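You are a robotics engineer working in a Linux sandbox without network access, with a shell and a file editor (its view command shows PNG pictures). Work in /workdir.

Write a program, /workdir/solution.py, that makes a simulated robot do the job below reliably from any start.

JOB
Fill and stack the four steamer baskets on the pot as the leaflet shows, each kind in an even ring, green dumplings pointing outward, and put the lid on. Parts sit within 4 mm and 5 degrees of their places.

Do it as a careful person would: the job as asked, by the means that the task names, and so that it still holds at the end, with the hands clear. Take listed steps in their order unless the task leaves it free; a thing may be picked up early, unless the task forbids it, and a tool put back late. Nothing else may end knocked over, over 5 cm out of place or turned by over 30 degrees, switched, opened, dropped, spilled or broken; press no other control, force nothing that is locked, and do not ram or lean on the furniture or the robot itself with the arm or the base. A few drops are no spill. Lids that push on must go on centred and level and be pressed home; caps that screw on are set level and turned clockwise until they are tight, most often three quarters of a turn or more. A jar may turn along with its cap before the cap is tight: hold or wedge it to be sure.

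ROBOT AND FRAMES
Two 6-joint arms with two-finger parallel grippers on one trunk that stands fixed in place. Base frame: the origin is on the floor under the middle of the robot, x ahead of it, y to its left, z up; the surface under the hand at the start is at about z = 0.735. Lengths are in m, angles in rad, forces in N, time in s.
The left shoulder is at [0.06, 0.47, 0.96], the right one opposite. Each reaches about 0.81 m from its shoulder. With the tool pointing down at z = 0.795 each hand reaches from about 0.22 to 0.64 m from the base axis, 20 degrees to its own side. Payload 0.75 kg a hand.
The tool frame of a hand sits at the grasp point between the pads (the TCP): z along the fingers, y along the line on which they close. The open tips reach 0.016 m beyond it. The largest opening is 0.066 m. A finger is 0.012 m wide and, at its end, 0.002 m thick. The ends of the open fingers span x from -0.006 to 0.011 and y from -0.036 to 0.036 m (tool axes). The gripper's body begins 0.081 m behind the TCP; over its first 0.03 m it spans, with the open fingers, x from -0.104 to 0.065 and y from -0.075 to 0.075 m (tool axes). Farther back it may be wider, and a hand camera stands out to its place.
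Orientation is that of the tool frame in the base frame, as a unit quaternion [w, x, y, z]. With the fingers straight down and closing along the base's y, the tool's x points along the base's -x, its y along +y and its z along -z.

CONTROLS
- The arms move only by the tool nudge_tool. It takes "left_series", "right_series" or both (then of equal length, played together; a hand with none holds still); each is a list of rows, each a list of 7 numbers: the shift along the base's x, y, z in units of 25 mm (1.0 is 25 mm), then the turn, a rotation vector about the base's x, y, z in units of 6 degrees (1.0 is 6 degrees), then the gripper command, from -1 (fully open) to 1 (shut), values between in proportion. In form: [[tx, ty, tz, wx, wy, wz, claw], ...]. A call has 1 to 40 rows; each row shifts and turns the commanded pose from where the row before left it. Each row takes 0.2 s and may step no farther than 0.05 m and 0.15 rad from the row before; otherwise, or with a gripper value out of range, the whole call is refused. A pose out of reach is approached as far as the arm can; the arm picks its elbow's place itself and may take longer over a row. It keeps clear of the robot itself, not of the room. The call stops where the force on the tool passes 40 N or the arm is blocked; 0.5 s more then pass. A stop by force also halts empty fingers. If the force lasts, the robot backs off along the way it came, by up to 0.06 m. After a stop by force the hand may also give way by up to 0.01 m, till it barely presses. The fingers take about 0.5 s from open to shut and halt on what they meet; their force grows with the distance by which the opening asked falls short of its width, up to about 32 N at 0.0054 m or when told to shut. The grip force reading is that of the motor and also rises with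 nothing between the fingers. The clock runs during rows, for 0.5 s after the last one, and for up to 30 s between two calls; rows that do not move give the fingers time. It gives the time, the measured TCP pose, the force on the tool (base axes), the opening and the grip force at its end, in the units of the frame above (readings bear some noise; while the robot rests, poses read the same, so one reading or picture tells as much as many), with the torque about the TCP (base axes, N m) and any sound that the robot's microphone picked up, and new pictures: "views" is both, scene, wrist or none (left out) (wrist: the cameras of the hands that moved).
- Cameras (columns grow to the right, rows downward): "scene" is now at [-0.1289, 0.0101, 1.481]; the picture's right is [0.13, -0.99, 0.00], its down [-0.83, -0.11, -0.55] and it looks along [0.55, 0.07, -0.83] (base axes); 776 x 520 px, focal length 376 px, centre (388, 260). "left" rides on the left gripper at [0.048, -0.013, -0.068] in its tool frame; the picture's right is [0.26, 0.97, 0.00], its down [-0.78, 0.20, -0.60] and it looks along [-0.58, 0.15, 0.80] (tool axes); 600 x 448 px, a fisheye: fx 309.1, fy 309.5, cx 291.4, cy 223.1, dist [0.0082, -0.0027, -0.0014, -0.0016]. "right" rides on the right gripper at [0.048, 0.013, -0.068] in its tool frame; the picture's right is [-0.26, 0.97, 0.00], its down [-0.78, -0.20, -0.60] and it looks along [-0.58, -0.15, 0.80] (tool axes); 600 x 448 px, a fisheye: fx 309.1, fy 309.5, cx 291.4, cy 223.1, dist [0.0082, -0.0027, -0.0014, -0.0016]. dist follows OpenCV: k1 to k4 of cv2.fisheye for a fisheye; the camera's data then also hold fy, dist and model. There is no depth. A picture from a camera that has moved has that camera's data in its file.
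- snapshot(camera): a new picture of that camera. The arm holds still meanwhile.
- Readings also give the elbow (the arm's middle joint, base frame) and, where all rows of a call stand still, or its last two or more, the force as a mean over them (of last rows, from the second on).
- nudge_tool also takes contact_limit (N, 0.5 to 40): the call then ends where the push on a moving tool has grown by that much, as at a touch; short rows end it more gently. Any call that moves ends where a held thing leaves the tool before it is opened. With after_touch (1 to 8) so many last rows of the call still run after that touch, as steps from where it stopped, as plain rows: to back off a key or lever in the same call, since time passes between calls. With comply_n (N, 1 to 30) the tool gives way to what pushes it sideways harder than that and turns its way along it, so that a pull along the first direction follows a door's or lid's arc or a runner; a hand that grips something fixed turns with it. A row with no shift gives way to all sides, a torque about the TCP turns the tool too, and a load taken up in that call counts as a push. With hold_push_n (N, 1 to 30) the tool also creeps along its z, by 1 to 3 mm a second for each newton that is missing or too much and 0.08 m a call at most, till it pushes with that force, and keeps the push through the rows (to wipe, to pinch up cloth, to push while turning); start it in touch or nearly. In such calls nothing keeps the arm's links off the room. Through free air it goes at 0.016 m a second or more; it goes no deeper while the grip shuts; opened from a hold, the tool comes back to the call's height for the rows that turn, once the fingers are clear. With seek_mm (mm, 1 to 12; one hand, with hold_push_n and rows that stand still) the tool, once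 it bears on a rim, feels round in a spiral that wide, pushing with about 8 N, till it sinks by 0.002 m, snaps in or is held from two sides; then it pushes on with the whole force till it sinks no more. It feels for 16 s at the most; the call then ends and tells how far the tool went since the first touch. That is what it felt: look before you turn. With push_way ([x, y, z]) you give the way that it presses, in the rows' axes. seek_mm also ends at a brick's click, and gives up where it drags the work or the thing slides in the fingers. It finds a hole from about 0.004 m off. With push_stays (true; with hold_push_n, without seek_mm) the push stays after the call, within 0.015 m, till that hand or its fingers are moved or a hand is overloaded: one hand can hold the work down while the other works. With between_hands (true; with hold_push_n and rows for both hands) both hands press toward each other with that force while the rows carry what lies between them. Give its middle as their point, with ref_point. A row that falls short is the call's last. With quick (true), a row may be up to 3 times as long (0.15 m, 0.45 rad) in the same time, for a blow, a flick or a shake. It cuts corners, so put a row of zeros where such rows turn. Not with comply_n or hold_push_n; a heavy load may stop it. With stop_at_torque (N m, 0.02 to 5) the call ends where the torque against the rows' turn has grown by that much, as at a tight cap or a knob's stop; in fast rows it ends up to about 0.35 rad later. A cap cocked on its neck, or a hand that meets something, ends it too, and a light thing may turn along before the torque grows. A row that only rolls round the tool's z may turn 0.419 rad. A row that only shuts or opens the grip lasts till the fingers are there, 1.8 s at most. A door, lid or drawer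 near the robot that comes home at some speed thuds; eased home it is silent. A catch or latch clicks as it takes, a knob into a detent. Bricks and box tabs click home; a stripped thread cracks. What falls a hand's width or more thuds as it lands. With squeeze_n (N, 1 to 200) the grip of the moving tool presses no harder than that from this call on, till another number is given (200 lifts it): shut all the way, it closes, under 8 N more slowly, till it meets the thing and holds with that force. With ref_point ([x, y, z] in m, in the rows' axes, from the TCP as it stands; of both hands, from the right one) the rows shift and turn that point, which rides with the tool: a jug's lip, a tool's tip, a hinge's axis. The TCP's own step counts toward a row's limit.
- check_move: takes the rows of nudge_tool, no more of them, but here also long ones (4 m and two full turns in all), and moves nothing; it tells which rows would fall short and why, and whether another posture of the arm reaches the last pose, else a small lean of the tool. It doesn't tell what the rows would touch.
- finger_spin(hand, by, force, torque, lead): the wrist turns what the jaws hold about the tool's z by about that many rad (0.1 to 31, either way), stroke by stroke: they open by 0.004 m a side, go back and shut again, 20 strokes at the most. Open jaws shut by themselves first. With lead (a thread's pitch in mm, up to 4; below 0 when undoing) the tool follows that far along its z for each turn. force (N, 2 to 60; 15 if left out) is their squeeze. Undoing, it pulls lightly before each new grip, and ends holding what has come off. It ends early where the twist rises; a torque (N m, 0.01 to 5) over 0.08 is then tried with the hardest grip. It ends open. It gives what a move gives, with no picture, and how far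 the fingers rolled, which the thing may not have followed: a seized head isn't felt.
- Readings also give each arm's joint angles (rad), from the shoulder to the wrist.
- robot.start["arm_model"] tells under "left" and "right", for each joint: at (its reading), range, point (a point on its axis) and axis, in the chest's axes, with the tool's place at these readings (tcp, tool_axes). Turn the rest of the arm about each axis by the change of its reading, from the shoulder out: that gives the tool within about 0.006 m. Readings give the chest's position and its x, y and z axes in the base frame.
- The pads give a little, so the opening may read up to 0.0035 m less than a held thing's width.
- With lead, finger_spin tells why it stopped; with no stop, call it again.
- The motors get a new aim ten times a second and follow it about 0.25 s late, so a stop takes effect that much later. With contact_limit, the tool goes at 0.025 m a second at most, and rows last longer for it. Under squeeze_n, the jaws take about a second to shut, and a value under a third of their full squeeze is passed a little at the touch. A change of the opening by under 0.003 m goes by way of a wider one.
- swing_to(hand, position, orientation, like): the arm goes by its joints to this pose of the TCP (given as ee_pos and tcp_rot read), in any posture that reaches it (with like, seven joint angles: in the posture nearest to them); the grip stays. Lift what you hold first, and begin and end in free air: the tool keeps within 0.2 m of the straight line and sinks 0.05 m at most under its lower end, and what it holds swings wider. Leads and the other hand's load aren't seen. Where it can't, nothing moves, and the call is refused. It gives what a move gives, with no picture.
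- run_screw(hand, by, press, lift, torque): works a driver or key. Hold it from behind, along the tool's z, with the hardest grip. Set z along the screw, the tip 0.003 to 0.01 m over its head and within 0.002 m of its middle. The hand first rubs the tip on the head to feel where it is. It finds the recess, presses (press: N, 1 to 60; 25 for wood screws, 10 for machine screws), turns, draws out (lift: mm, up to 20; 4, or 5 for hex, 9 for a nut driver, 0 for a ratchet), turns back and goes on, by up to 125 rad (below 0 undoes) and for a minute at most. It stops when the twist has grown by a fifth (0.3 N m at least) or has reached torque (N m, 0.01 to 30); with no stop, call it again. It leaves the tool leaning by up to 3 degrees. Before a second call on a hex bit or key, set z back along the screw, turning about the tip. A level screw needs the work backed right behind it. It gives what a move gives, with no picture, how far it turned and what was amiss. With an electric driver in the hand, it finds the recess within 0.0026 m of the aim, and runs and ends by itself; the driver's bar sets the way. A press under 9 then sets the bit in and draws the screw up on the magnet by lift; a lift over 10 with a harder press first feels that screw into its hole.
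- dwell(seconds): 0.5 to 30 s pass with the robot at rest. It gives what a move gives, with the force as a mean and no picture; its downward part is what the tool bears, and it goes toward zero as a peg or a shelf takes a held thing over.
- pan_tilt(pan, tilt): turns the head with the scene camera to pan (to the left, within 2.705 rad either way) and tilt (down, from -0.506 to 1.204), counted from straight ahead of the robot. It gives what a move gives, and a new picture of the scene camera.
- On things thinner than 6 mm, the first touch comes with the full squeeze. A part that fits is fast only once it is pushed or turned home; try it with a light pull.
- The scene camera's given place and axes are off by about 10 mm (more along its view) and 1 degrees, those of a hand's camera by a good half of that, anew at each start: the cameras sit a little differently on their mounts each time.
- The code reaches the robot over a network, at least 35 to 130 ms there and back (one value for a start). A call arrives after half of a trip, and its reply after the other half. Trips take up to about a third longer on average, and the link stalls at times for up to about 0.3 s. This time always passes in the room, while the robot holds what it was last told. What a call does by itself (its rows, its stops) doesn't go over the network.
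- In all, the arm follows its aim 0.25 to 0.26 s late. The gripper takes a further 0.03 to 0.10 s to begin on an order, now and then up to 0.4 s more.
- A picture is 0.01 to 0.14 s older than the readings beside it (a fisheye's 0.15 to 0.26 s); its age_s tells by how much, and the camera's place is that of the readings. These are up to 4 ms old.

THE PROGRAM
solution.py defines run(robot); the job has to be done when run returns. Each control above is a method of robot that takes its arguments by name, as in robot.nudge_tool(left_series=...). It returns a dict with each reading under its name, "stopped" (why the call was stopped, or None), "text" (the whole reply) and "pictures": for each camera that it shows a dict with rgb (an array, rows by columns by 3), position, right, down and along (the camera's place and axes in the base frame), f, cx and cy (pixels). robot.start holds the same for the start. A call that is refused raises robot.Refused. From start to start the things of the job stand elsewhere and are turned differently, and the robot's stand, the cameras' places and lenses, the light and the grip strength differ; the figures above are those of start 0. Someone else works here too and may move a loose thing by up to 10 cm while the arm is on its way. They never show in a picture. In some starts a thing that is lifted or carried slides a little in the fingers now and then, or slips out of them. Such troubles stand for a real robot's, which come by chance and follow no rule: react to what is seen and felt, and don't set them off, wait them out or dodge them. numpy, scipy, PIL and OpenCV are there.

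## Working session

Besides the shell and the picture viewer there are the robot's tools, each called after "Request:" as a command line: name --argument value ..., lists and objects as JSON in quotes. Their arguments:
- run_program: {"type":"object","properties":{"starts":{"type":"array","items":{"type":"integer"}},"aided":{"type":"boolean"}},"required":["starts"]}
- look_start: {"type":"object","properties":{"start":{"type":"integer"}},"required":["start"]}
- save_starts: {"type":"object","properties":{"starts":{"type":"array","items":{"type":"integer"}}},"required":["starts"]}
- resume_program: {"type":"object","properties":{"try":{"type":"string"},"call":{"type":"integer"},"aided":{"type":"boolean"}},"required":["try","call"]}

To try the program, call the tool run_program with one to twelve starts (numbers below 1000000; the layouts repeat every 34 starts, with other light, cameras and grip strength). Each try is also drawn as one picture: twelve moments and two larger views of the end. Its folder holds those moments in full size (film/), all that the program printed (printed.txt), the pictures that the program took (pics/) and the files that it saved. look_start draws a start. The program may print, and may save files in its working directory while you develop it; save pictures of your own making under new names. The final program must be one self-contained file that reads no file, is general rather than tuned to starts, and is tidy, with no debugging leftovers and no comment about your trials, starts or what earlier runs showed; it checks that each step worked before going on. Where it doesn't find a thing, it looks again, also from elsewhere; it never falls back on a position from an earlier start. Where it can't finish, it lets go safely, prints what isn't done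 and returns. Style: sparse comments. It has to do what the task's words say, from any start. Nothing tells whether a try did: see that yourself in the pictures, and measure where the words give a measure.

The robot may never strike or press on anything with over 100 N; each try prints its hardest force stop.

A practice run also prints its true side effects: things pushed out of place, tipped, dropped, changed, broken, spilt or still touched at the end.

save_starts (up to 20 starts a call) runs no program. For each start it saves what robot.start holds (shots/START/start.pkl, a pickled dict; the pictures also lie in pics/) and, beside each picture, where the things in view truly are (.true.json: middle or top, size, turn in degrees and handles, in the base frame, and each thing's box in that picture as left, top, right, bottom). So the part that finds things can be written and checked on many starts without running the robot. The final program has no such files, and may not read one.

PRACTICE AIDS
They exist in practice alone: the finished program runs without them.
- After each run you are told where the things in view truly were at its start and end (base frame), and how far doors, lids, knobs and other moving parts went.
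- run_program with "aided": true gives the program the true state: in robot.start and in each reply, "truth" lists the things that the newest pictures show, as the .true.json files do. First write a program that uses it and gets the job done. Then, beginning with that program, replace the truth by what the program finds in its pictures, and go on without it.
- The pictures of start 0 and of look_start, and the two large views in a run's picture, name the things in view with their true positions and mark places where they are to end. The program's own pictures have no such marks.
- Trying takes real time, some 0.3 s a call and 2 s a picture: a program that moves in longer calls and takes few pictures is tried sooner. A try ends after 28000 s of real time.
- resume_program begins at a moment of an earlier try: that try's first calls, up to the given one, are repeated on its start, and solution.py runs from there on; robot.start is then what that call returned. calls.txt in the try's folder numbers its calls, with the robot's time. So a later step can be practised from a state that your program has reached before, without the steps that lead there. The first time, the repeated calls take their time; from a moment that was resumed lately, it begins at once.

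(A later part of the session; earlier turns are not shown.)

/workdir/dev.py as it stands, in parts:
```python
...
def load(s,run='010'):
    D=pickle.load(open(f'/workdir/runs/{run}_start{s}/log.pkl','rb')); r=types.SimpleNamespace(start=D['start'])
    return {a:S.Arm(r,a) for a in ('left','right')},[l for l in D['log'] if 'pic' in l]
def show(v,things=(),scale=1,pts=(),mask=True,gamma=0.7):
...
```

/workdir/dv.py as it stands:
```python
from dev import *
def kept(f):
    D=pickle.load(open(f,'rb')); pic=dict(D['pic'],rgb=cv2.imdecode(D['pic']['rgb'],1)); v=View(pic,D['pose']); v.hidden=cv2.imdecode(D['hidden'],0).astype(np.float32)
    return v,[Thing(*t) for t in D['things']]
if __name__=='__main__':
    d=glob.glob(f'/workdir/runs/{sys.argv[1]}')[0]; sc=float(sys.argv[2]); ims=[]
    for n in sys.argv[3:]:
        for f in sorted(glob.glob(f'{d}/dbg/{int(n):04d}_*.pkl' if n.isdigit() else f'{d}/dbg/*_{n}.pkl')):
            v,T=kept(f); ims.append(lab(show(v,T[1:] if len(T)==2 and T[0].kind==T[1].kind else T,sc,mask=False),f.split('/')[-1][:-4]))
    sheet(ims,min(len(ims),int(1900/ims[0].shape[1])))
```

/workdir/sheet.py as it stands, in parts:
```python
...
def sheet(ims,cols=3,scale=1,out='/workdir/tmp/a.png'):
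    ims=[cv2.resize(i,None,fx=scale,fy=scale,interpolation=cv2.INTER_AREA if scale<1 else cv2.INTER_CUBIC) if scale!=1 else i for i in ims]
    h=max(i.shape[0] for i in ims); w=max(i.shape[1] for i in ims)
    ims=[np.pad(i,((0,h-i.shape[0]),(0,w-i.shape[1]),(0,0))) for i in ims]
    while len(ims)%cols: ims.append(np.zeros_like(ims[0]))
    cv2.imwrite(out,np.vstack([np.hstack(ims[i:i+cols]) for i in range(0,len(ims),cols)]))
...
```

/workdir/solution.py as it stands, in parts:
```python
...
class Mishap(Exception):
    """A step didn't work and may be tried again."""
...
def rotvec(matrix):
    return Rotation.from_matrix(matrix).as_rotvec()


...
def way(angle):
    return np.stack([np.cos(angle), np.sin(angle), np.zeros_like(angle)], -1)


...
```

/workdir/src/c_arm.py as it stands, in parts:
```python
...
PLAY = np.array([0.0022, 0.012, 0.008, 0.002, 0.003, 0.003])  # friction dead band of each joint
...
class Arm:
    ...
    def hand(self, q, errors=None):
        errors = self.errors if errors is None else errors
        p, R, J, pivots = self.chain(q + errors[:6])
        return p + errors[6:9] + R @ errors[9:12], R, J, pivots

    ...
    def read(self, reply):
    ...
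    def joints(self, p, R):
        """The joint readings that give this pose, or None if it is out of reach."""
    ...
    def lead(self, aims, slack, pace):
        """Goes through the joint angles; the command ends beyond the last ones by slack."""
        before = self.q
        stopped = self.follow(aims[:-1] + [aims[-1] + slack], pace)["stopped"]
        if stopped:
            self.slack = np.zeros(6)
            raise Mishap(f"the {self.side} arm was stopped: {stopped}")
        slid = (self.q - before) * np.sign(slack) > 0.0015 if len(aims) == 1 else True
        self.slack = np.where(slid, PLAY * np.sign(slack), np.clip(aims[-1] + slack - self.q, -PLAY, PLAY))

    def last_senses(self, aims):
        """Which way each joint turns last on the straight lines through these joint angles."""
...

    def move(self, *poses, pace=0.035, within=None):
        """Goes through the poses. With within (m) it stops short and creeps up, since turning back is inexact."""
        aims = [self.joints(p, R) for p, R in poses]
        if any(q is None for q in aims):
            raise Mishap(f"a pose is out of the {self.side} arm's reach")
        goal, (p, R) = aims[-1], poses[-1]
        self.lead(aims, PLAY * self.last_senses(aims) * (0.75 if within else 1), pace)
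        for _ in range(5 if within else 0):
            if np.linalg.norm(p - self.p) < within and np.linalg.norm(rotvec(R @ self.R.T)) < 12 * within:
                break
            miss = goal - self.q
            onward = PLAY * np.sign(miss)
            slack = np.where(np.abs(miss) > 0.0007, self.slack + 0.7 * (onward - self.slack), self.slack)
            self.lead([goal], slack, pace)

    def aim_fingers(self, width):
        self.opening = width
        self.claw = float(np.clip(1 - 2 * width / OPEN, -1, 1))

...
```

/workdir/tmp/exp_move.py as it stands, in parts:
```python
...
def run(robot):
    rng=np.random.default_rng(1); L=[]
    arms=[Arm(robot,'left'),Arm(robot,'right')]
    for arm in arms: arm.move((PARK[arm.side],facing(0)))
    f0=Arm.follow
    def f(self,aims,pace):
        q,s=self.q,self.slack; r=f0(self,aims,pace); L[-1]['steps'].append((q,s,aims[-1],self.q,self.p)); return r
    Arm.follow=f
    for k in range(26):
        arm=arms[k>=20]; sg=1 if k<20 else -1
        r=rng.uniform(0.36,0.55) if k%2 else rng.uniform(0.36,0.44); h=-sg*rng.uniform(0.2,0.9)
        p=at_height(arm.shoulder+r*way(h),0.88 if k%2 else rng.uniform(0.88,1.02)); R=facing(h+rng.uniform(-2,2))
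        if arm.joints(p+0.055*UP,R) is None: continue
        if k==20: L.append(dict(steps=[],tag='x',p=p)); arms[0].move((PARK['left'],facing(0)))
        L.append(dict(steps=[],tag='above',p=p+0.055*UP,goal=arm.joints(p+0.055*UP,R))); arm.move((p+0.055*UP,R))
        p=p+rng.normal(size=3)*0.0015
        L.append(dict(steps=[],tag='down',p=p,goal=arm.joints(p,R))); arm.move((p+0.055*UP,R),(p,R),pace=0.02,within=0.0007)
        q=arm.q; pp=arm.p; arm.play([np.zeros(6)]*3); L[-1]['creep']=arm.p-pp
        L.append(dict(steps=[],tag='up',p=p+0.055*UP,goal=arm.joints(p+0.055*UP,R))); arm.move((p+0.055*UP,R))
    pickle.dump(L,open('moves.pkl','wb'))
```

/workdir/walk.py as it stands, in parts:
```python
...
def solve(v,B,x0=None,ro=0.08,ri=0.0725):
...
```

```bash
cd /workdir; cat > m1.py <<'E'
import pickle,numpy as np,sys
np.set_printoptions(precision=1,suppress=True,linewidth=200)
for d in sys.argv[1:]:
    L=pickle.load(open(f'runs/{d}/moves.pkl','rb'))
    for l in L[:48]:
        if l['tag']!='down': continue
        print('r%.2f'%np.hypot(l['p'][0]-.06,abs(l['p'][1])-.47),'creep',l['creep']*1000,end=' ')
        for q,s,c,q2,p in l['steps']: print('| c',((c-q-s)*1000)[:3] if np.abs(c-q).max()<0.05 else '','e',((q2-l['goal'])*1000)[:3],'%.1f'%(np.linalg.norm(p-l['p'])*1000),end=' ')
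        print()
    for tag in ('above','down','up'):
        E=[np.linalg.norm(l['steps'][-1][-1]-l['p'])*1000 for l in L if l['tag']==tag]; print(tag,np.percentile(E,[50,90,100]),np.mean([len(l['steps']) for l in L if l['tag']==tag]))
E
python3 m1.py 012_start0 012_start4
```

```text
r0.40 creep [-0.  -0.1  0. ] | c  e [ 2.2 -4.9  2.2] 1.4 | c [ -2.2   4.9 -13.4] e [ 2.4 -0.6  2.4] 0.5 
r0.44 creep [-0.1  0.   0.1] | c  e [-0.9 -6.1  0.2] 2.7 | c [ 4.   6.1 -0.2] e [-0.9  2.5  0.6] 1.3 | c [  1.2 -19.3  -0.6] e [0.9 2.2 1.2] 1.5 | c [ -4.   -5.7 -11.1] e [0.9 1.4 1.4] 1.0 | c [-1.2 -1.5 -3.4] e [-1.8  0.7 -2.4] 1.0 | c [ 4.9 -0.7 13.6] e [-1.  -1.3  0.6] 0.5 
r0.42 creep [-0.1  0.  -0.2] | c  e [-0.3  4.1 -5.6] 0.2 
r0.51 creep [-0.1  0.1  0. ] | c  e [-0.9 -8.2  9.5] 1.8 | c [  0.9   8.2 -20.7] e [-0.9  0.9  2.5] 1.5 | c [  0.9 -17.7  -2.5] e [ 0.8  0.5 -7.9] 2.1 | c [-3.8 -0.5 19.1] e [ 1.   1.3 -0.9] 1.0 | c [-1.2 -5.1  0.9] e [ 0.4  0.8 -0.7] 0.5 
r0.40 creep [ 0.  -0.   0.1] | c  e [ 3.9 -5.1 -0.9] 2.9 | c [-3.9  5.1  0.9] e [-0.6  5.2  0.5] 2.6 | c [  0.6 -22.   -0.5] e [ 0.4  5.1 -0.1] 2.1 | c [-0.4 -6.6  0.1] e [ 0.7 -1.8  1. ] 0.5 
r0.51 creep [-0.2  0.1 -0.3] | c  e [-0.  -0.8 -2. ] 1.5 | c [0.  0.8 2. ] e [ 0.  -0.3  1. ] 0.1 
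r0.37 creep [-0.   0.  -0.2] | c  e [-0.   0.4 -0.8] 1.5 | c [ 0.  -0.4  0.8] e [ 0.7  3.2 -0.8] 1.1 | c [ -3.3 -20.    0.8] e [ 0.5  2.9 -0.4] 1.0 | c [-0.5 -5.9  0.4] e [-0.3 -4.6 -0.2] 1.8 | c [ 0.3 21.4  0.2] e [-1.8 -1.9  0.4] 1.0 | c [ 4.9  1.9 -0.4] e [-0.9  0.5  0.9] 0.7 
r0.46 creep [ 0.2 -0.   0.3] | c  e [ 2.2 -7.4  7.3] 1.6 | c [ -2.2   7.4 -18.5] e [-1.6  1.2  4.5] 1.9 | c [  4.7 -18.   -4.5] e [-1.   1.1 -7.7] 1.8 | c [ 1.2 -5.4 18.9] e [-0.3  1.1 -7.4] 1.9 | c [ 0.3 -1.6  7.4] e [1.2 0.7 1.7] 1.5 | c [ -4.3  -0.7 -12.9] e [0.3 0.2 4.8] 1.5 
r0.37 creep [-0.3  0.3 -0.4] | c  e [1.  0.2 0.3] 1.1 | c [-4.1 -0.2 -0.3] e [ 0.3 -0.2  4.6] 1.4 | c [ -0.3   0.2 -15.8] e [-3.3  1.  -0.5] 1.3 | c [  6.4 -17.1   0.5] e [ 0.4  1.  -1.7] 1.1 | c [-0.4 -5.1 11.7] e [ 1.8 -3.6 -1.9] 2.6 | c [-3.6 20.4  3.6] e [ 1.6 -2.6  1.3] 0.8 
r0.45 creep [0.2 0.  0.1] | c  e [-1.9 -5.6  4. ] 1.8 | c [  5.    5.6 -15.2] e [ 1.5  3.3 -0.5] 1.5 | c [ -4.6 -20.1   0.5] e [ 1.1  3.1 -3.9] 1.5 | c [-1.2 -6.  15.1] e [1.1 2.4 1.7] 2.0 | c [ -1.1  -2.4 -12.9] e [-3.  -1.  -0.4] 1.6 | c [ 6.1 17.8  0.4] e [ 1.7 -0.8 -2.5] 1.2 
r0.38 creep [ 0.2 -0.1  0.2] | c  e [-0.7 -4.   1.6] 1.1 | c [  0.7   4.  -12.8] e [-0.8  0.6  1.2] 0.7 | c [ 3.3 -0.6 -3.7] e [0.4 0.5 0.9] 0.5 
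r0.53 creep [0.2 0.1 0.1] | c  e [  0.9 -10.9  11.3] 2.6 | c [ -0.9  10.9 -22.5] e [ 0.9 -2.6  7.8] 1.5 | c [-0.9  2.6 -7.8] e [ 0.3  3.5 -5.1] 0.6 
r0.43 creep [-0.1  0.2 -0. ] | c  e [-2.8 -7.5  0.7] 3.4 | c [ 2.8  7.5 -0.7] e [1.6 1.4 0.9] 1.0 | c [ -4.7 -18.2 -11.5] e [-2.   1.4  0.9] 1.0 | c [ 5.1 -5.5 -3.5] e [-2.5  1.2 -3.5] 1.2 | c [ 2.5 -1.6 14.7] e [ 0.8  0.5 -4. ] 1.3 | c [-3.9 -0.5  4.6] e [ 0.9  0.1 -0.9] 0.3 
r0.37 creep [ 0.3 -0.3  0.3] | c  e [-0.6 -1.9  0.5] 0.7 | c [ 0.6  1.9 -0.5] e [-0.3  3.2  0.6] 1.5 | c [  0.3 -20.   -0.6] e [-0.5  2.3  1.3] 1.5 | c [  0.5  -5.7 -11.2] e [-0.1 -1.1  0.9] 0.6 
r0.38 creep [ 0.2 -0.1  0.3] | c  e [-0.2 -3.1 -0.1] 1.4 | c [0.2 3.1 0.1] e [-0.2  0.9  3.9] 1.5 | c [  0.2 -17.7 -15.1] e [-0.6  1.2 -3.3] 0.4 
r0.43 creep [-0.2  0.1 -0.3] | c  e [ 0.3 -1.4 -5.2] 2.4 | c [-0.3  1.4  5.2] e [ 0.7 -1.1  3.5] 0.5 
above [2.2 5.4 5.8] 1.0
down [0.5 1.2 3.2] 4.269230769230769
up [1.6 2.7 3.6] 1.0
r0.40 creep [ 0.1 -0.1  0.1] | c  e [ 2.6 -2.6 -3.7] 2.2 | c [-5.7  2.6  3.7] e [ 2.3 -3.   2.2] 0.7 | c [ -2.3   3.  -13.4] e [-1.1  0.7 -1.5] 0.3 
r0.44 creep [-0.1 -0.   0. ] | c  e [-3.3  0.3 -8.3] 3.0 | c [ 6.3 -0.3  8.3] e [-1.9  0.8  2.1] 1.3 | c [  1.9 -17.  -13.3] e [1.5 0.9 1.5] 1.6 | c [-4.6 -5.1 -3.8] e [ 2.   0.4 -5.6] 2.1 | c [-2.  -0.4 16.8] e [-0.6  0.2 -0.6] 0.7 | c [ 0.6 -0.2  0.6] e [-0.6  0.4  3.9] 1.3 
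r0.42 creep [0. 0. 0.] | c  e [ 0.1  3.5 -5.3] 1.5 | c [ -0.1 -20.3   5.3] e [ 0.6  3.6 -5.1] 1.0 | c [-0.6 -6.1  5.1] e [0.3 3.1 0.3] 1.7 | c [-0.3 -3.1 -0.3] e [ 0.7 -0.4  1.7] 1.2 | c [ -0.7   0.4 -11.7] e [ 0.6 -3.6  1.9] 1.4 | c [-0.6 20.4 -3.6] e [ 0.4 -3.7 -1.2] 1.9 
r0.51 creep [0.2 0.1 0.5] | c  e [ 1.  -5.2  6.3] 1.9 | c [ -4.1   5.2 -17.5] e [  0.5   8.  -10.5] 1.5 | c [ -0.5 -24.8  21.7] e [-0.1  8.2  2.1] 4.8 | c [  0.1  -8.2 -13.3] e [ 0.6 -1.   2. ] 0.6 
r0.40 creep [-0.2  0.1  0. ] | c  e [ 5.1 -9.2  3.9] 3.1 | c [ -5.1   9.2 -15.1] e [-0.4  4.4 -6. ] 0.4 | c [  0.4 -21.2  17.2] e [-0.8  4.5  1.6] 2.2 | c [  3.3  -6.4 -12.8] e [-0.9  2.8  1.1] 1.5 | c [ 1.  -2.8 -3.7] e [-0.4  0.2 -2.8] 1.3 | c [ 0.4 -0.2 14. ] e [-0.3 -0.2 -2.5] 1.2 
r0.51 creep [ 0.  -0.   0.2] | c  e [ 0.3 -4.5 11.2] 2.2 | c [ -0.3   4.5 -22.4] e [ 0.5  5.3 -6.6] 1.0 | c [ -0.5 -22.1  17.8] e [0.2 5.2 7.3] 4.8 | c [ -0.2  -6.6 -18.5] e [ 0.  -0.1  2.6] 1.1 | c [-0.   0.1 -2.6] e [-0.6 -0.6 -4.8] 2.0 | c [ 0.6  0.6 16. ] e [-1.1 -1.   4.7] 1.0 
r0.37 creep [-0.   0.  -0.3] | c  e [-1.7 -1.   0.2] 0.6 
r0.46 creep [-0.1  0.1  0.1] | c  e [-2.9 -6.1  9.5] 2.3 | c [  6.    6.1 -20.7] e [-3.   2.5 -3.5] 0.9 | c [  3.  -19.3  14.7] e [0.7 2.6 3.8] 2.2 | c [ -0.7  -5.8 -15. ] e [ 1.3  2.  -7.8] 1.7 | c [-3.5 -2.  19. ] e [ 1.2  1.8 -7.4] 1.8 | c [-1.2 -1.8  7.4] e [0.7 2.  4.2] 2.3 
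r0.37 creep [-0.1  0.1  0.1] | c  e [ 7.8 -8.9  9.3] 3.7 | c [-10.9   8.9 -20.5] e [-3.2  0.  -6.6] 2.2 | c [ 6.3 -0.  17.8] e [ 1.7  1.8 -0.1] 0.7 | c [ -4.8 -18.6   0.1] e [1.7 1.7 0.2] 0.7 
r0.45 creep [-0.1  0.  -0.3] | c  e [-1.9 -0.8 -2.3] 1.3 | c [1.9 0.8 2.3] e [-0.8  0.2 -0.9] 0.5 
r0.38 creep [-0.1  0.1  0. ] | c  e [-1.9 -2.   5.2] 1.2 | c [  1.9   2.  -16.4] e [-0.8  0.8  3.3] 1.3 | c [  0.8 -17.6  -3.3] e [ 2.5  0.8 -8.9] 2.4 | c [-5.6 -5.3 20.1] e [ 1.7  1.1 -6.2] 1.8 | c [-1.7 -1.7  6.2] e [-0.6  0.9  0.8] 0.7 
r0.53 creep [-0.1 -0.2  0.3] | c  e [ 2.2 -9.4  5.9] 3.7 | c [ -5.3   9.4 -17.1] e [ 2.4  5.5 -4.5] 2.1 | c [ -2.4 -22.3  15.7] e [ 0.4  5.7 11.3] 6.8 | c [ -0.4  -6.8 -22.5] e [-2.3 -0.2  4.1] 1.6 | c [ 5.4  0.2 -4.1] e [-2.  -0.5 -2.2] 1.3 | c [ 2.   0.5 13.4] e [-1.9 -0.6 -3.7] 1.7 
r0.43 creep [ 0.  -0.   0.1] | c  e [-1.5 -4.5 -7.6] 4.3 | c [1.5 4.5 7.6] e [ 0.2  3.  -0.5] 1.2 | c [ -0.2 -19.8   0.5] e [ 0.4  3.3 -0.6] 1.4 | c [-0.4 -6.   0.6] e [ 0.3  3.  -0.8] 1.2 | c [-0.3 -3.   0.8] e [ 0.3  3.4 -1.1] 1.4 | c [-0.3 -3.4  1.1] e [-0.1 -2.9  1.2] 1.0 
r0.37 creep [ 0.   0.1 -0. ] | c  e [-4.3  2.3 -2.2] 2.1 | c [  7.4 -19.1   2.2] e [-2.8  2.5  5. ] 2.9 | c [  2.8  -5.8 -16.2] e [ 3.3  0.4 -5. ] 2.2 | c [-6.4 -0.4 16.2] e [ 1.2 -1.5  2.2] 0.6 
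r0.38 creep [ 0.2 -0.1  0.4] | c  e [ 3.6 -2.4  3.2] 1.2 | c [ -6.7   2.4 -14.4] e [0.7 2.  1.6] 1.3 | c [ -0.7 -18.8  -1.6] e [-3.3  1.2  1.7] 1.1 | c [ 6.4 -5.4 -1.7] e [ 1.   1.6 -0.5] 0.5 
r0.43 creep [-0.1  0.1 -0.2] | c  e [-1.5 -3.9  0.6] 2.3 | c [ 4.6  3.9 -0.6] e [-0.8 -1.9  2.7] 0.4 
above [ 3.2  5.3 11.4] 1.0
down [0.7 1.6 2.3] 4.730769230769231
up [2.1 4.1 6. ] 1.0
```

```bash
cd /workdir; python3 - <<'E'
s=open('src/c_arm.py').read()
a=s.index('    def move(self'); b=s.index('    def aim_fingers')
s=s[:a]+'''    def move(self, *poses, pace=0.035, exact=False):
        aims = [self.joints(p, R) for p, R in poses]
        if any(q is None for q in aims):
            raise Mishap(f"a pose is out of the {self.side} arm's reach")
        self.lead(aims, PLAY * self.last_senses(aims), pace)
        if exact:
            self.trim(*poses[-1], aims[-1])

    def trim(self, p, R, goal):
        """Takes out what is left of the way. The big joints stick and slip, so the wrist does what it can."""
        for attempt in range(6):
            miss = np.r_[p - self.p, rotvec(R @ self.R.T)]
            local = np.kron(np.eye(2), R.T)
            x, y, depth, *tilt, roll = local @ miss
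            tilt = np.hypot(tilt[0] + y / 0.2, tilt[1] - x / 0.2)
            if attempt < 4 and (abs(depth) > 0.0015 + 0.0003 * attempt or tilt > 0.018):
                step = np.where(np.abs(goal - self.q) > 0.002, goal - self.q, 0)
            elif np.hypot(x, y) > 0.0006 or abs(roll) > 0.008:
                J = local @ self.hand(self.q)[2]
                step = np.r_[0, 0, 0, np.linalg.solve(J[[0, 1, 5], 3:], [x, y, roll])]
            else:
                break
            slack = self.slack + 0.85 * (PLAY * np.sign(step) - self.slack) * (np.abs(step) > 0.0007)
            self.lead([self.q + step], slack, 0.02)

'''+s[b:]
s=s.replace('''        slid = (self.q - before) * np.sign(slack) > 0.0015 if len(aims) == 1 else True
        self.slack = np.where(slid, PLAY * np.sign(slack), np.clip(aims[-1] + slack - self.q, -PLAY, PLAY))''','''        slid = np.abs(self.q - before) > 0.0015
        self.slack = np.where(slid, PLAY * np.sign(slack), np.clip(aims[-1] + slack - self.q, -PLAY, PLAY))''')
open('src/c_arm.py','w').write(s)
E
sed -i 's/within=0.0007/exact=True/' tmp/exp_move.py; cat src/[a-s]_*.py tmp/exp_move.py > solution.py
python3 - <<'E'
import numpy as np
from scipy.spatial.transform import Rotation as Ro
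# sign check: turning about the wrist 0.2 behind the TCP
w=np.array([0.01,0.02,0]); d=np.cross(w,[0,0,0.2]); print(d, w[0]+d[1]/0.2, w[1]-d[0]/0.2)
E
```

```text
[ 0.004 -0.002  0.   ] 0.0 0.0
```

Request:
run_program --starts '[4]' --aided true

```text
start 4: the program ran to its end; ended at 314 s after 193 calls; force stops 0; side effects: none; picture: runs/013_start4/film.png
truly, at the start (base frame, m): steamer pot middle [0.594, 0.078, 0.784], turned -90.0 degrees; bamboo steamer basket middle [0.428, 0.439, 0.774], turned -90.0 degrees; frozen white bun middle [0.393, -0.083, 0.763], turned 0.0 degrees; frozen white bun middle [0.409, -0.331, 0.763], turned 79.0 degrees; frozen white bun middle [0.393, -0.243, 0.763], turned -5.0 degrees; bamboo steamer basket middle [0.429, 0.259, 0.774], turned -53.0 degrees; frozen yellow corn cone middle [0.363, -0.152, 0.764], turned -41.0 degrees; frozen yellow corn cone middle [0.473, -0.163, 0.764], turned -2.0 degrees; frozen yellow corn cone middle [0.473, -0.243, 0.764], turned -9.0 degrees; frozen yellow corn cone middle [0.474, -0.323, 0.764], turned -2.0 degrees; bamboo steamer basket middle [0.606, 0.44, 0.774], turned -16.0 degrees; frozen green dumpling middle [0.583, -0.072, 0.761], turned 97.0 degrees; frozen green dumpling middle [0.547, -0.14, 0.761], turned -29.0 degrees; frozen green dumpling middle [0.559, -0.221, 0.761], turned 145.0 degrees; frozen green dumpling middle [0.554, -0.322, 0.761], turned -8.0 degrees; bamboo steamer basket middle [0.607, 0.26, 0.774], turned 21.0 degrees
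truly, at the end (base frame, m): steamer pot middle [0.594, 0.078, 0.784], turned -90.0 degrees; bamboo steamer basket middle [0.428, 0.439, 0.774], turned -90.0 degrees; frozen white bun middle [0.393, -0.083, 0.763], turned 0.0 degrees; frozen white bun middle [0.409, -0.331, 0.763], turned 79.0 degrees; frozen white bun middle [0.393, -0.243, 0.763], turned -5.0 degrees; bamboo steamer basket middle [0.429, 0.259, 0.774], turned -53.0 degrees; frozen yellow corn cone middle [0.363, -0.152, 0.764], turned -41.0 degrees; frozen yellow corn cone middle [0.473, -0.163, 0.764], turned -2.0 degrees; frozen yellow corn cone middle [0.473, -0.243, 0.764], turned -9.0 degrees; frozen yellow corn cone middle [0.474, -0.323, 0.764], turned -2.0 degrees; bamboo steamer basket middle [0.606, 0.44, 0.774], turned -16.0 degrees; frozen green dumpling middle [0.583, -0.072, 0.761], turned 97.0 degrees; frozen green dumpling middle [0.547, -0.14, 0.761], turned -29.0 degrees; frozen green dumpling middle [0.559, -0.221, 0.761], turned 145.0 degrees; frozen green dumpling middle [0.554, -0.322, 0.761], turned -8.0 degrees; bamboo steamer basket middle [0.607, 0.26, 0.774], turned 21.0 degrees
```

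```bash
cd /workdir; cat > m1.py <<'E'
import pickle,numpy as np,sys
np.set_printoptions(precision=1,suppress=True,linewidth=200)
for d in sys.argv[1:]:
    L=pickle.load(open(f'runs/{d}/moves.pkl','rb'))
    for l in L[:40]:
        if l['tag']!='down': continue
        for q,s,c,q2,p in l['steps']: print('|',((c-q-s)*1000)[3:5] if np.abs(c-q).max()<0.05 else '',((q2-q)*1000)[3:5] if np.abs(c-q).max()<0.05 else '','h%.1f z%.1f'%(np.hypot(*(p-l['p'])[:2])*1000,(p-l['p'])[2]*1000),end=' ')
        print()
    for tag in ('down',):
        E=np.array([(l['steps'][-1][-1]-l['p'])*1000 for l in L if l['tag']==tag]); print(tag,np.percentile(np.hypot(E[:,0],E[:,1]),[50,90,100]),np.percentile(abs(E[:,2]),[50,90,100]),np.mean([len(l['steps']) for l in L if l['tag']==tag]))
E
python3 m1.py 013_start4
```

```text
|   h1.7 z0.3 | [10.7 -5.7] [3.9 0.6] h1.6 z-1.4 | [ 1.5 -8. ] [ 6.9 -2.7] h1.3 z-2.5 | [-11.5   7.4] [-8.7  1.6] h3.7 z2.2 | [ 5.6 18.2] [ 0.1 19.1] h0.7 z3.7 | [1.4 3. ] [6.8 0.3] h1.2 z3.8 | [-7.9  4.6] [-6.7  9.8] h0.2 z4.7 
|   h2.8 z-1.4 | [  6.8 -13.5] [ 4.2 -7.8] h1.4 z-3.6 | [-5.9 20.5] [-0.1  7.8] h1.4 z-0.6 | [0.4 7.1] [ 0.5 12.2] h2.1 z1.8 | [ 4.9 10.2] [0.2 4.7] h1.1 z1.6 | [0.2 5.5] [-0.   5.8] h0.2 z1.8 
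|   h2.0 z-1.7 | [-6.  0.] [-0.   2.3] h1.4 z1.2 | [-5.3 10.2] [-9.   3.7] h1.0 z1.5 | [7.1 3.4] [0.2 5.6] h1.2 z1.8 | [-9.5 -0.5] [ 0.  -0.2] h1.2 z1.9 | [-6.4  0.2] [-9.  -0.1] h0.1 z1.7 
|   h1.3 z-0.5 | [5.6 9.2] [8.8 0. ] h1.0 z-2.2 | [-10.3   2.5] [-6.8 13.5] h0.8 z0.2 | [7.3 1.4] [ 2. -3.] h1.3 z0.2 | [1.9 6.3] [0.2 6.2] h0.1 z0.2 
|   h0.9 z-1.7 | [-5.8 10.9] [-0.2 14.6] h0.6 z0.6 | [-1.9 -7.8] [-3.6 -0. ] h1.7 z2.1 | [ 7.9 12.7] [0.2 2.7] h1.4 z2.2 | [3.2 6.1] [5.5 9.8] h1.1 z2.3 | [-8.5 -8.4] [-0.1  0.3] h1.5 z3.2 | [-4.2 11.8] [-3.2  2. ] h1.2 z3.2 
|   h3.0 z0.3 | [  6.4 -14.6] [  1.9 -11.9] h1.0 z-1.2 | [ 1.8 -4.9] [ 3.  -3.1] h0.5 z-1.5 
|   h3.0 z2.4 | [  5.4 -13.2] [ -0.2 -14.6] h1.1 z-1.1 | [-8.6 -1.7] [ 3.7 -1.8] h1.4 z-2.4 | [0.  8.4] [-5.1 -2.8] h0.6 z0.3 | [-2.2  2.1] [-1.6 -1.2] h0.6 z0.6 | [-1.8  2.7] [0.1 0.5] h0.9 z0.9 | [-2.3  3.8] [-5.   3.8] h0.5 z1.3 
|   h1.9 z-0.3 | [-6.3 -8.9] [ 0.1 -0. ] h2.1 z-1.6 | [  5.  -10.5] [ -0.2 -16.4] h1.3 z-2.4 | [ 2.4 22.5] [ 0. 19.] h3.3 z1.7 | [ 5.6 15.8] [10.2 13.8] h0.4 z1.5 | [-4.6  1.9] [-0.   4.5] h0.4 z1.6 
|   h0.6 z-1.5 | [6.1 7.1] [-0.9 -2.2] h0.6 z-2.3 | [0.  8.9] [ 0.1 12.2] h0.7 z0.2 | [2.9 2.3] [3.  0.3] h0.7 z0.4 | [-0.   3.4] [0.  0.3] h0.7 z0.7 | [-0.   3.5] [0.3 3. ] h0.4 z1.2 
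|   h1.8 z-0.5 | [-10.2  -0. ] [-3.  -1.7] h1.3 z-1.6 | [-7.   0.5] [-11.    7.2] h1.9 z-2.8 | [16.6 -4.5] [10.9 -6.7] h1.1 z-1.1 | [-9.6 -0.2] [-4. -0.] h0.4 z-0.4 
|   h2.4 z-0.6 | [10.6 14.7] [10.8  6.5] h0.6 z-1.2 
|   h1.0 z-3.9 | [ 0.  19.5] [-2.1 17.6] h1.0 z0.3 | [4.1 2.7] [6.9 1.4] h0.6 z0.4 
|   h1.5 z1.4 | [-7.  -2.6] [-5.2 -2.7] h0.5 z0.2 
down [0.4 0.6 1.2] [1.2 2.2 4.7] 4.3076923076923075
```

```bash
cd /workdir; python3 - <<'E'
s=open('src/c_arm.py').read()
s=s.replace('''            slack = self.slack + 0.85 * (PLAY * np.sign(step) - self.slack) * (np.abs(step) > 0.0007)
            self.lead([self.q + step], slack, 0.02)''','''            slack = PLAY * np.sign(step) * (np.abs(step) > 0.0007)
            self.lead([self.q + step], 0.9 * slack + 0.1 * self.slack, 0.02)''')
s=s.replace('''        slid = np.abs(self.q - before) > 0.0015
''','''        slid = (np.abs(self.q - before) > 0.0015) & (np.abs(slack) > 0.5 * PLAY)
''')
s=s.replace("np.hypot(x, y) > 0.0006 or","np.hypot(x, y) > 0.0006 + 0.0001 * attempt or")
open('src/c_arm.py','w').write(s)
E
cat src/[a-s]_*.py tmp/exp_move.py > solution.py
```

```text
(no output)
```

Request:
run_program --starts '[4]' --aided true

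```text
start 4: the program ran to its end; ended at 271 s after 153 calls; force stops 0; side effects: none; picture: runs/014_start4/film.png
truly, at the start (base frame, m): steamer pot middle [0.594, 0.078, 0.784], turned -90.0 degrees; bamboo steamer basket middle [0.428, 0.439, 0.774], turned -90.0 degrees; frozen white bun middle [0.393, -0.083, 0.763], turned 0.0 degrees; frozen white bun middle [0.409, -0.331, 0.763], turned 79.0 degrees; frozen white bun middle [0.393, -0.243, 0.763], turned -5.0 degrees; bamboo steamer basket middle [0.429, 0.259, 0.774], turned -53.0 degrees; frozen yellow corn cone middle [0.363, -0.152, 0.764], turned -41.0 degrees; frozen yellow corn cone middle [0.473, -0.163, 0.764], turned -2.0 degrees; frozen yellow corn cone middle [0.473, -0.243, 0.764], turned -9.0 degrees; frozen yellow corn cone middle [0.474, -0.323, 0.764], turned -2.0 degrees; bamboo steamer basket middle [0.606, 0.44, 0.774], turned -16.0 degrees; frozen green dumpling middle [0.583, -0.072, 0.761], turned 97.0 degrees; frozen green dumpling middle [0.547, -0.14, 0.761], turned -29.0 degrees; frozen green dumpling middle [0.559, -0.221, 0.761], turned 145.0 degrees; frozen green dumpling middle [0.554, -0.322, 0.761], turned -8.0 degrees; bamboo steamer basket middle [0.607, 0.26, 0.774], turned 21.0 degrees
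truly, at the end (base frame, m): steamer pot middle [0.594, 0.078, 0.784], turned -90.0 degrees; bamboo steamer basket middle [0.428, 0.439, 0.774], turned -90.0 degrees; frozen white bun middle [0.393, -0.083, 0.763], turned 0.0 degrees; frozen white bun middle [0.409, -0.331, 0.763], turned 79.0 degrees; frozen white bun middle [0.393, -0.243, 0.763], turned -5.0 degrees; bamboo steamer basket middle [0.429, 0.259, 0.774], turned -53.0 degrees; frozen yellow corn cone middle [0.363, -0.152, 0.764], turned -41.0 degrees; frozen yellow corn cone middle [0.473, -0.163, 0.764], turned -2.0 degrees; frozen yellow corn cone middle [0.473, -0.243, 0.764], turned -9.0 degrees; frozen yellow corn cone middle [0.474, -0.323, 0.764], turned -2.0 degrees; bamboo steamer basket middle [0.606, 0.44, 0.774], turned -16.0 degrees; frozen green dumpling middle [0.583, -0.072, 0.761], turned 97.0 degrees; frozen green dumpling middle [0.547, -0.14, 0.761], turned -29.0 degrees; frozen green dumpling middle [0.559, -0.221, 0.761], turned 145.0 degrees; frozen green dumpling middle [0.554, -0.322, 0.761], turned -8.0 degrees; bamboo steamer basket middle [0.607, 0.26, 0.774], turned 21.0 degrees
```

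```bash
cd /workdir; python3 m1.py 014_start4
```

```text
|   h3.0 z-0.4 | [ 14.6 -11.6] [10.2 -5.1] h0.0 z0.6 
|   h0.4 z-1.0 
|   h0.7 z-1.2 | [-6.5  3. ] [-0.1  1.9] h0.6 z-1.3 
|   h1.4 z-0.5 | [ 5.8 -4.7] [4.9 2.6] h0.5 z0.7 
|   h1.2 z-0.5 | [6.8 2.7] [9. 1.] h0.5 z-0.3 
|   h0.9 z-1.1 | [-5.3 -4.4] [  0.  -12.3] h0.8 z-2.0 | [-2.4 -3.7] [-0.3  1.4] h0.3 z-2.6 | [-2.1 -5.1] [-4.9 -0.4] h0.9 z-0.8 | [ 8.1 -1.4] [ 1.8 -6.5] h0.8 z-1.2 
|   h1.7 z0.1 | [-2.6 13.7] [-0.   3.6] h1.1 z-0.1 | [-2.5  5. ] [-5.   2.4] h0.6 z-0.2 
|   h1.7 z-0.1 | [ 4.6 -8.5] [ 0.3 -6.9] h0.5 z-0.3 | [-4.5 -2.2] [-1.9 -0.2] h0.3 z0.2 
|   h1.8 z0.5 | [-5.2 13.2] [0.1 4.2] h1.3 z0.6 | [-5.9  3.6] [-8.8  0.6] h0.7 z0.5 
|   h3.0 z-1.9 | [-1.8 13. ] [-0.   7.6] h0.8 z-0.2 | [3.8 3.7] [2.  6.7] h0.2 z-0.2 
|   h0.8 z-0.2 | [6.4 8.1] [3.3 2.3] h0.4 z-0.3 
|   h1.9 z-3.7 | [-1.8 12.8] [-0.5 10.3] h1.5 z0.7 | [-6.8  6.5] [-9.1  5.6] h1.0 z0.8 | [ 8.7 -2.2] [6.  2.4] h0.5 z0.8 
|   h0.6 z0.3 | [-3.1  6.2] [-3.2 10. ] h0.2 z2.2 | [  5.9 -14.1] [ 3.2 -8.4] h1.7 z2.2 | [-1.8  2.7] [-0.2 -5.4] h1.2 z0.2 | [-4.4  5.5] [0.  3.4] h0.5 z0.1 
down [0.5 0.7 0.8] [0.6 1.3 1.4] 2.769230769230769
```

```bash
cd /workdir; ls runs/011_start0/dbg | tr '\n' ' '; python3 - <<'E'
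from dv import *
d='runs/011_start0/dbg/'; ims=[]
for n in (43,66,99):
    f=glob.glob(d+'%04d_*'%n)[0]; v,T=kept(f); ims.append(show(v,T[1:],1,mask=False))
for n in (171,189,87):
    f=glob.glob(d+'%04d_*'%n)[0]; v,T=kept(f); ims.append(show(v,T,1,mask=False))
sheet(ims,3)
E
```

```text
0004_food.pkl 0004_genexpr.pkl 0034_spot.pkl 0036_spot.pkl 0038_pick_vessel.pkl 0043_genexpr.pkl 0052_spot.pkl 0054_spot.pkl 0056_spot.pkl 0058_pick_vessel.pkl 0066_genexpr.pkl 0075_spot.pkl 0077_spot.pkl 0085_spot.pkl 0087_spot.pkl 0089_spot.pkl 0091_spot.pkl 0093_pick_vessel.pkl 0099_genexpr.pkl 0106_spot.pkl 0107_food.pkl 0109_spot.pkl 0122_spot.pkl 0131_genexpr.pkl 0131_place.pkl 0141_inspect.pkl 0141_spot.pkl 0142_food.pkl 0144_spot.pkl 0157_spot.pkl 0165_genexpr.pkl 0165_place.pkl 0171_inspect.pkl 0171_spot.pkl 0173_spot.pkl 0181_genexpr.pkl 0181_place.pkl 0189_inspect.pkl 0189_spot.pkl 0191_spot.pkl 0199_genexpr.pkl 0199_place.pkl 0208_inspect.pkl 0208_spot.pkl 0209_food.pkl 0211_spot.pkl 0221_spot.pkl 0229_genexpr.pkl 0229_place.pkl 0239_inspect.pkl 0239_spot.pkl 
```

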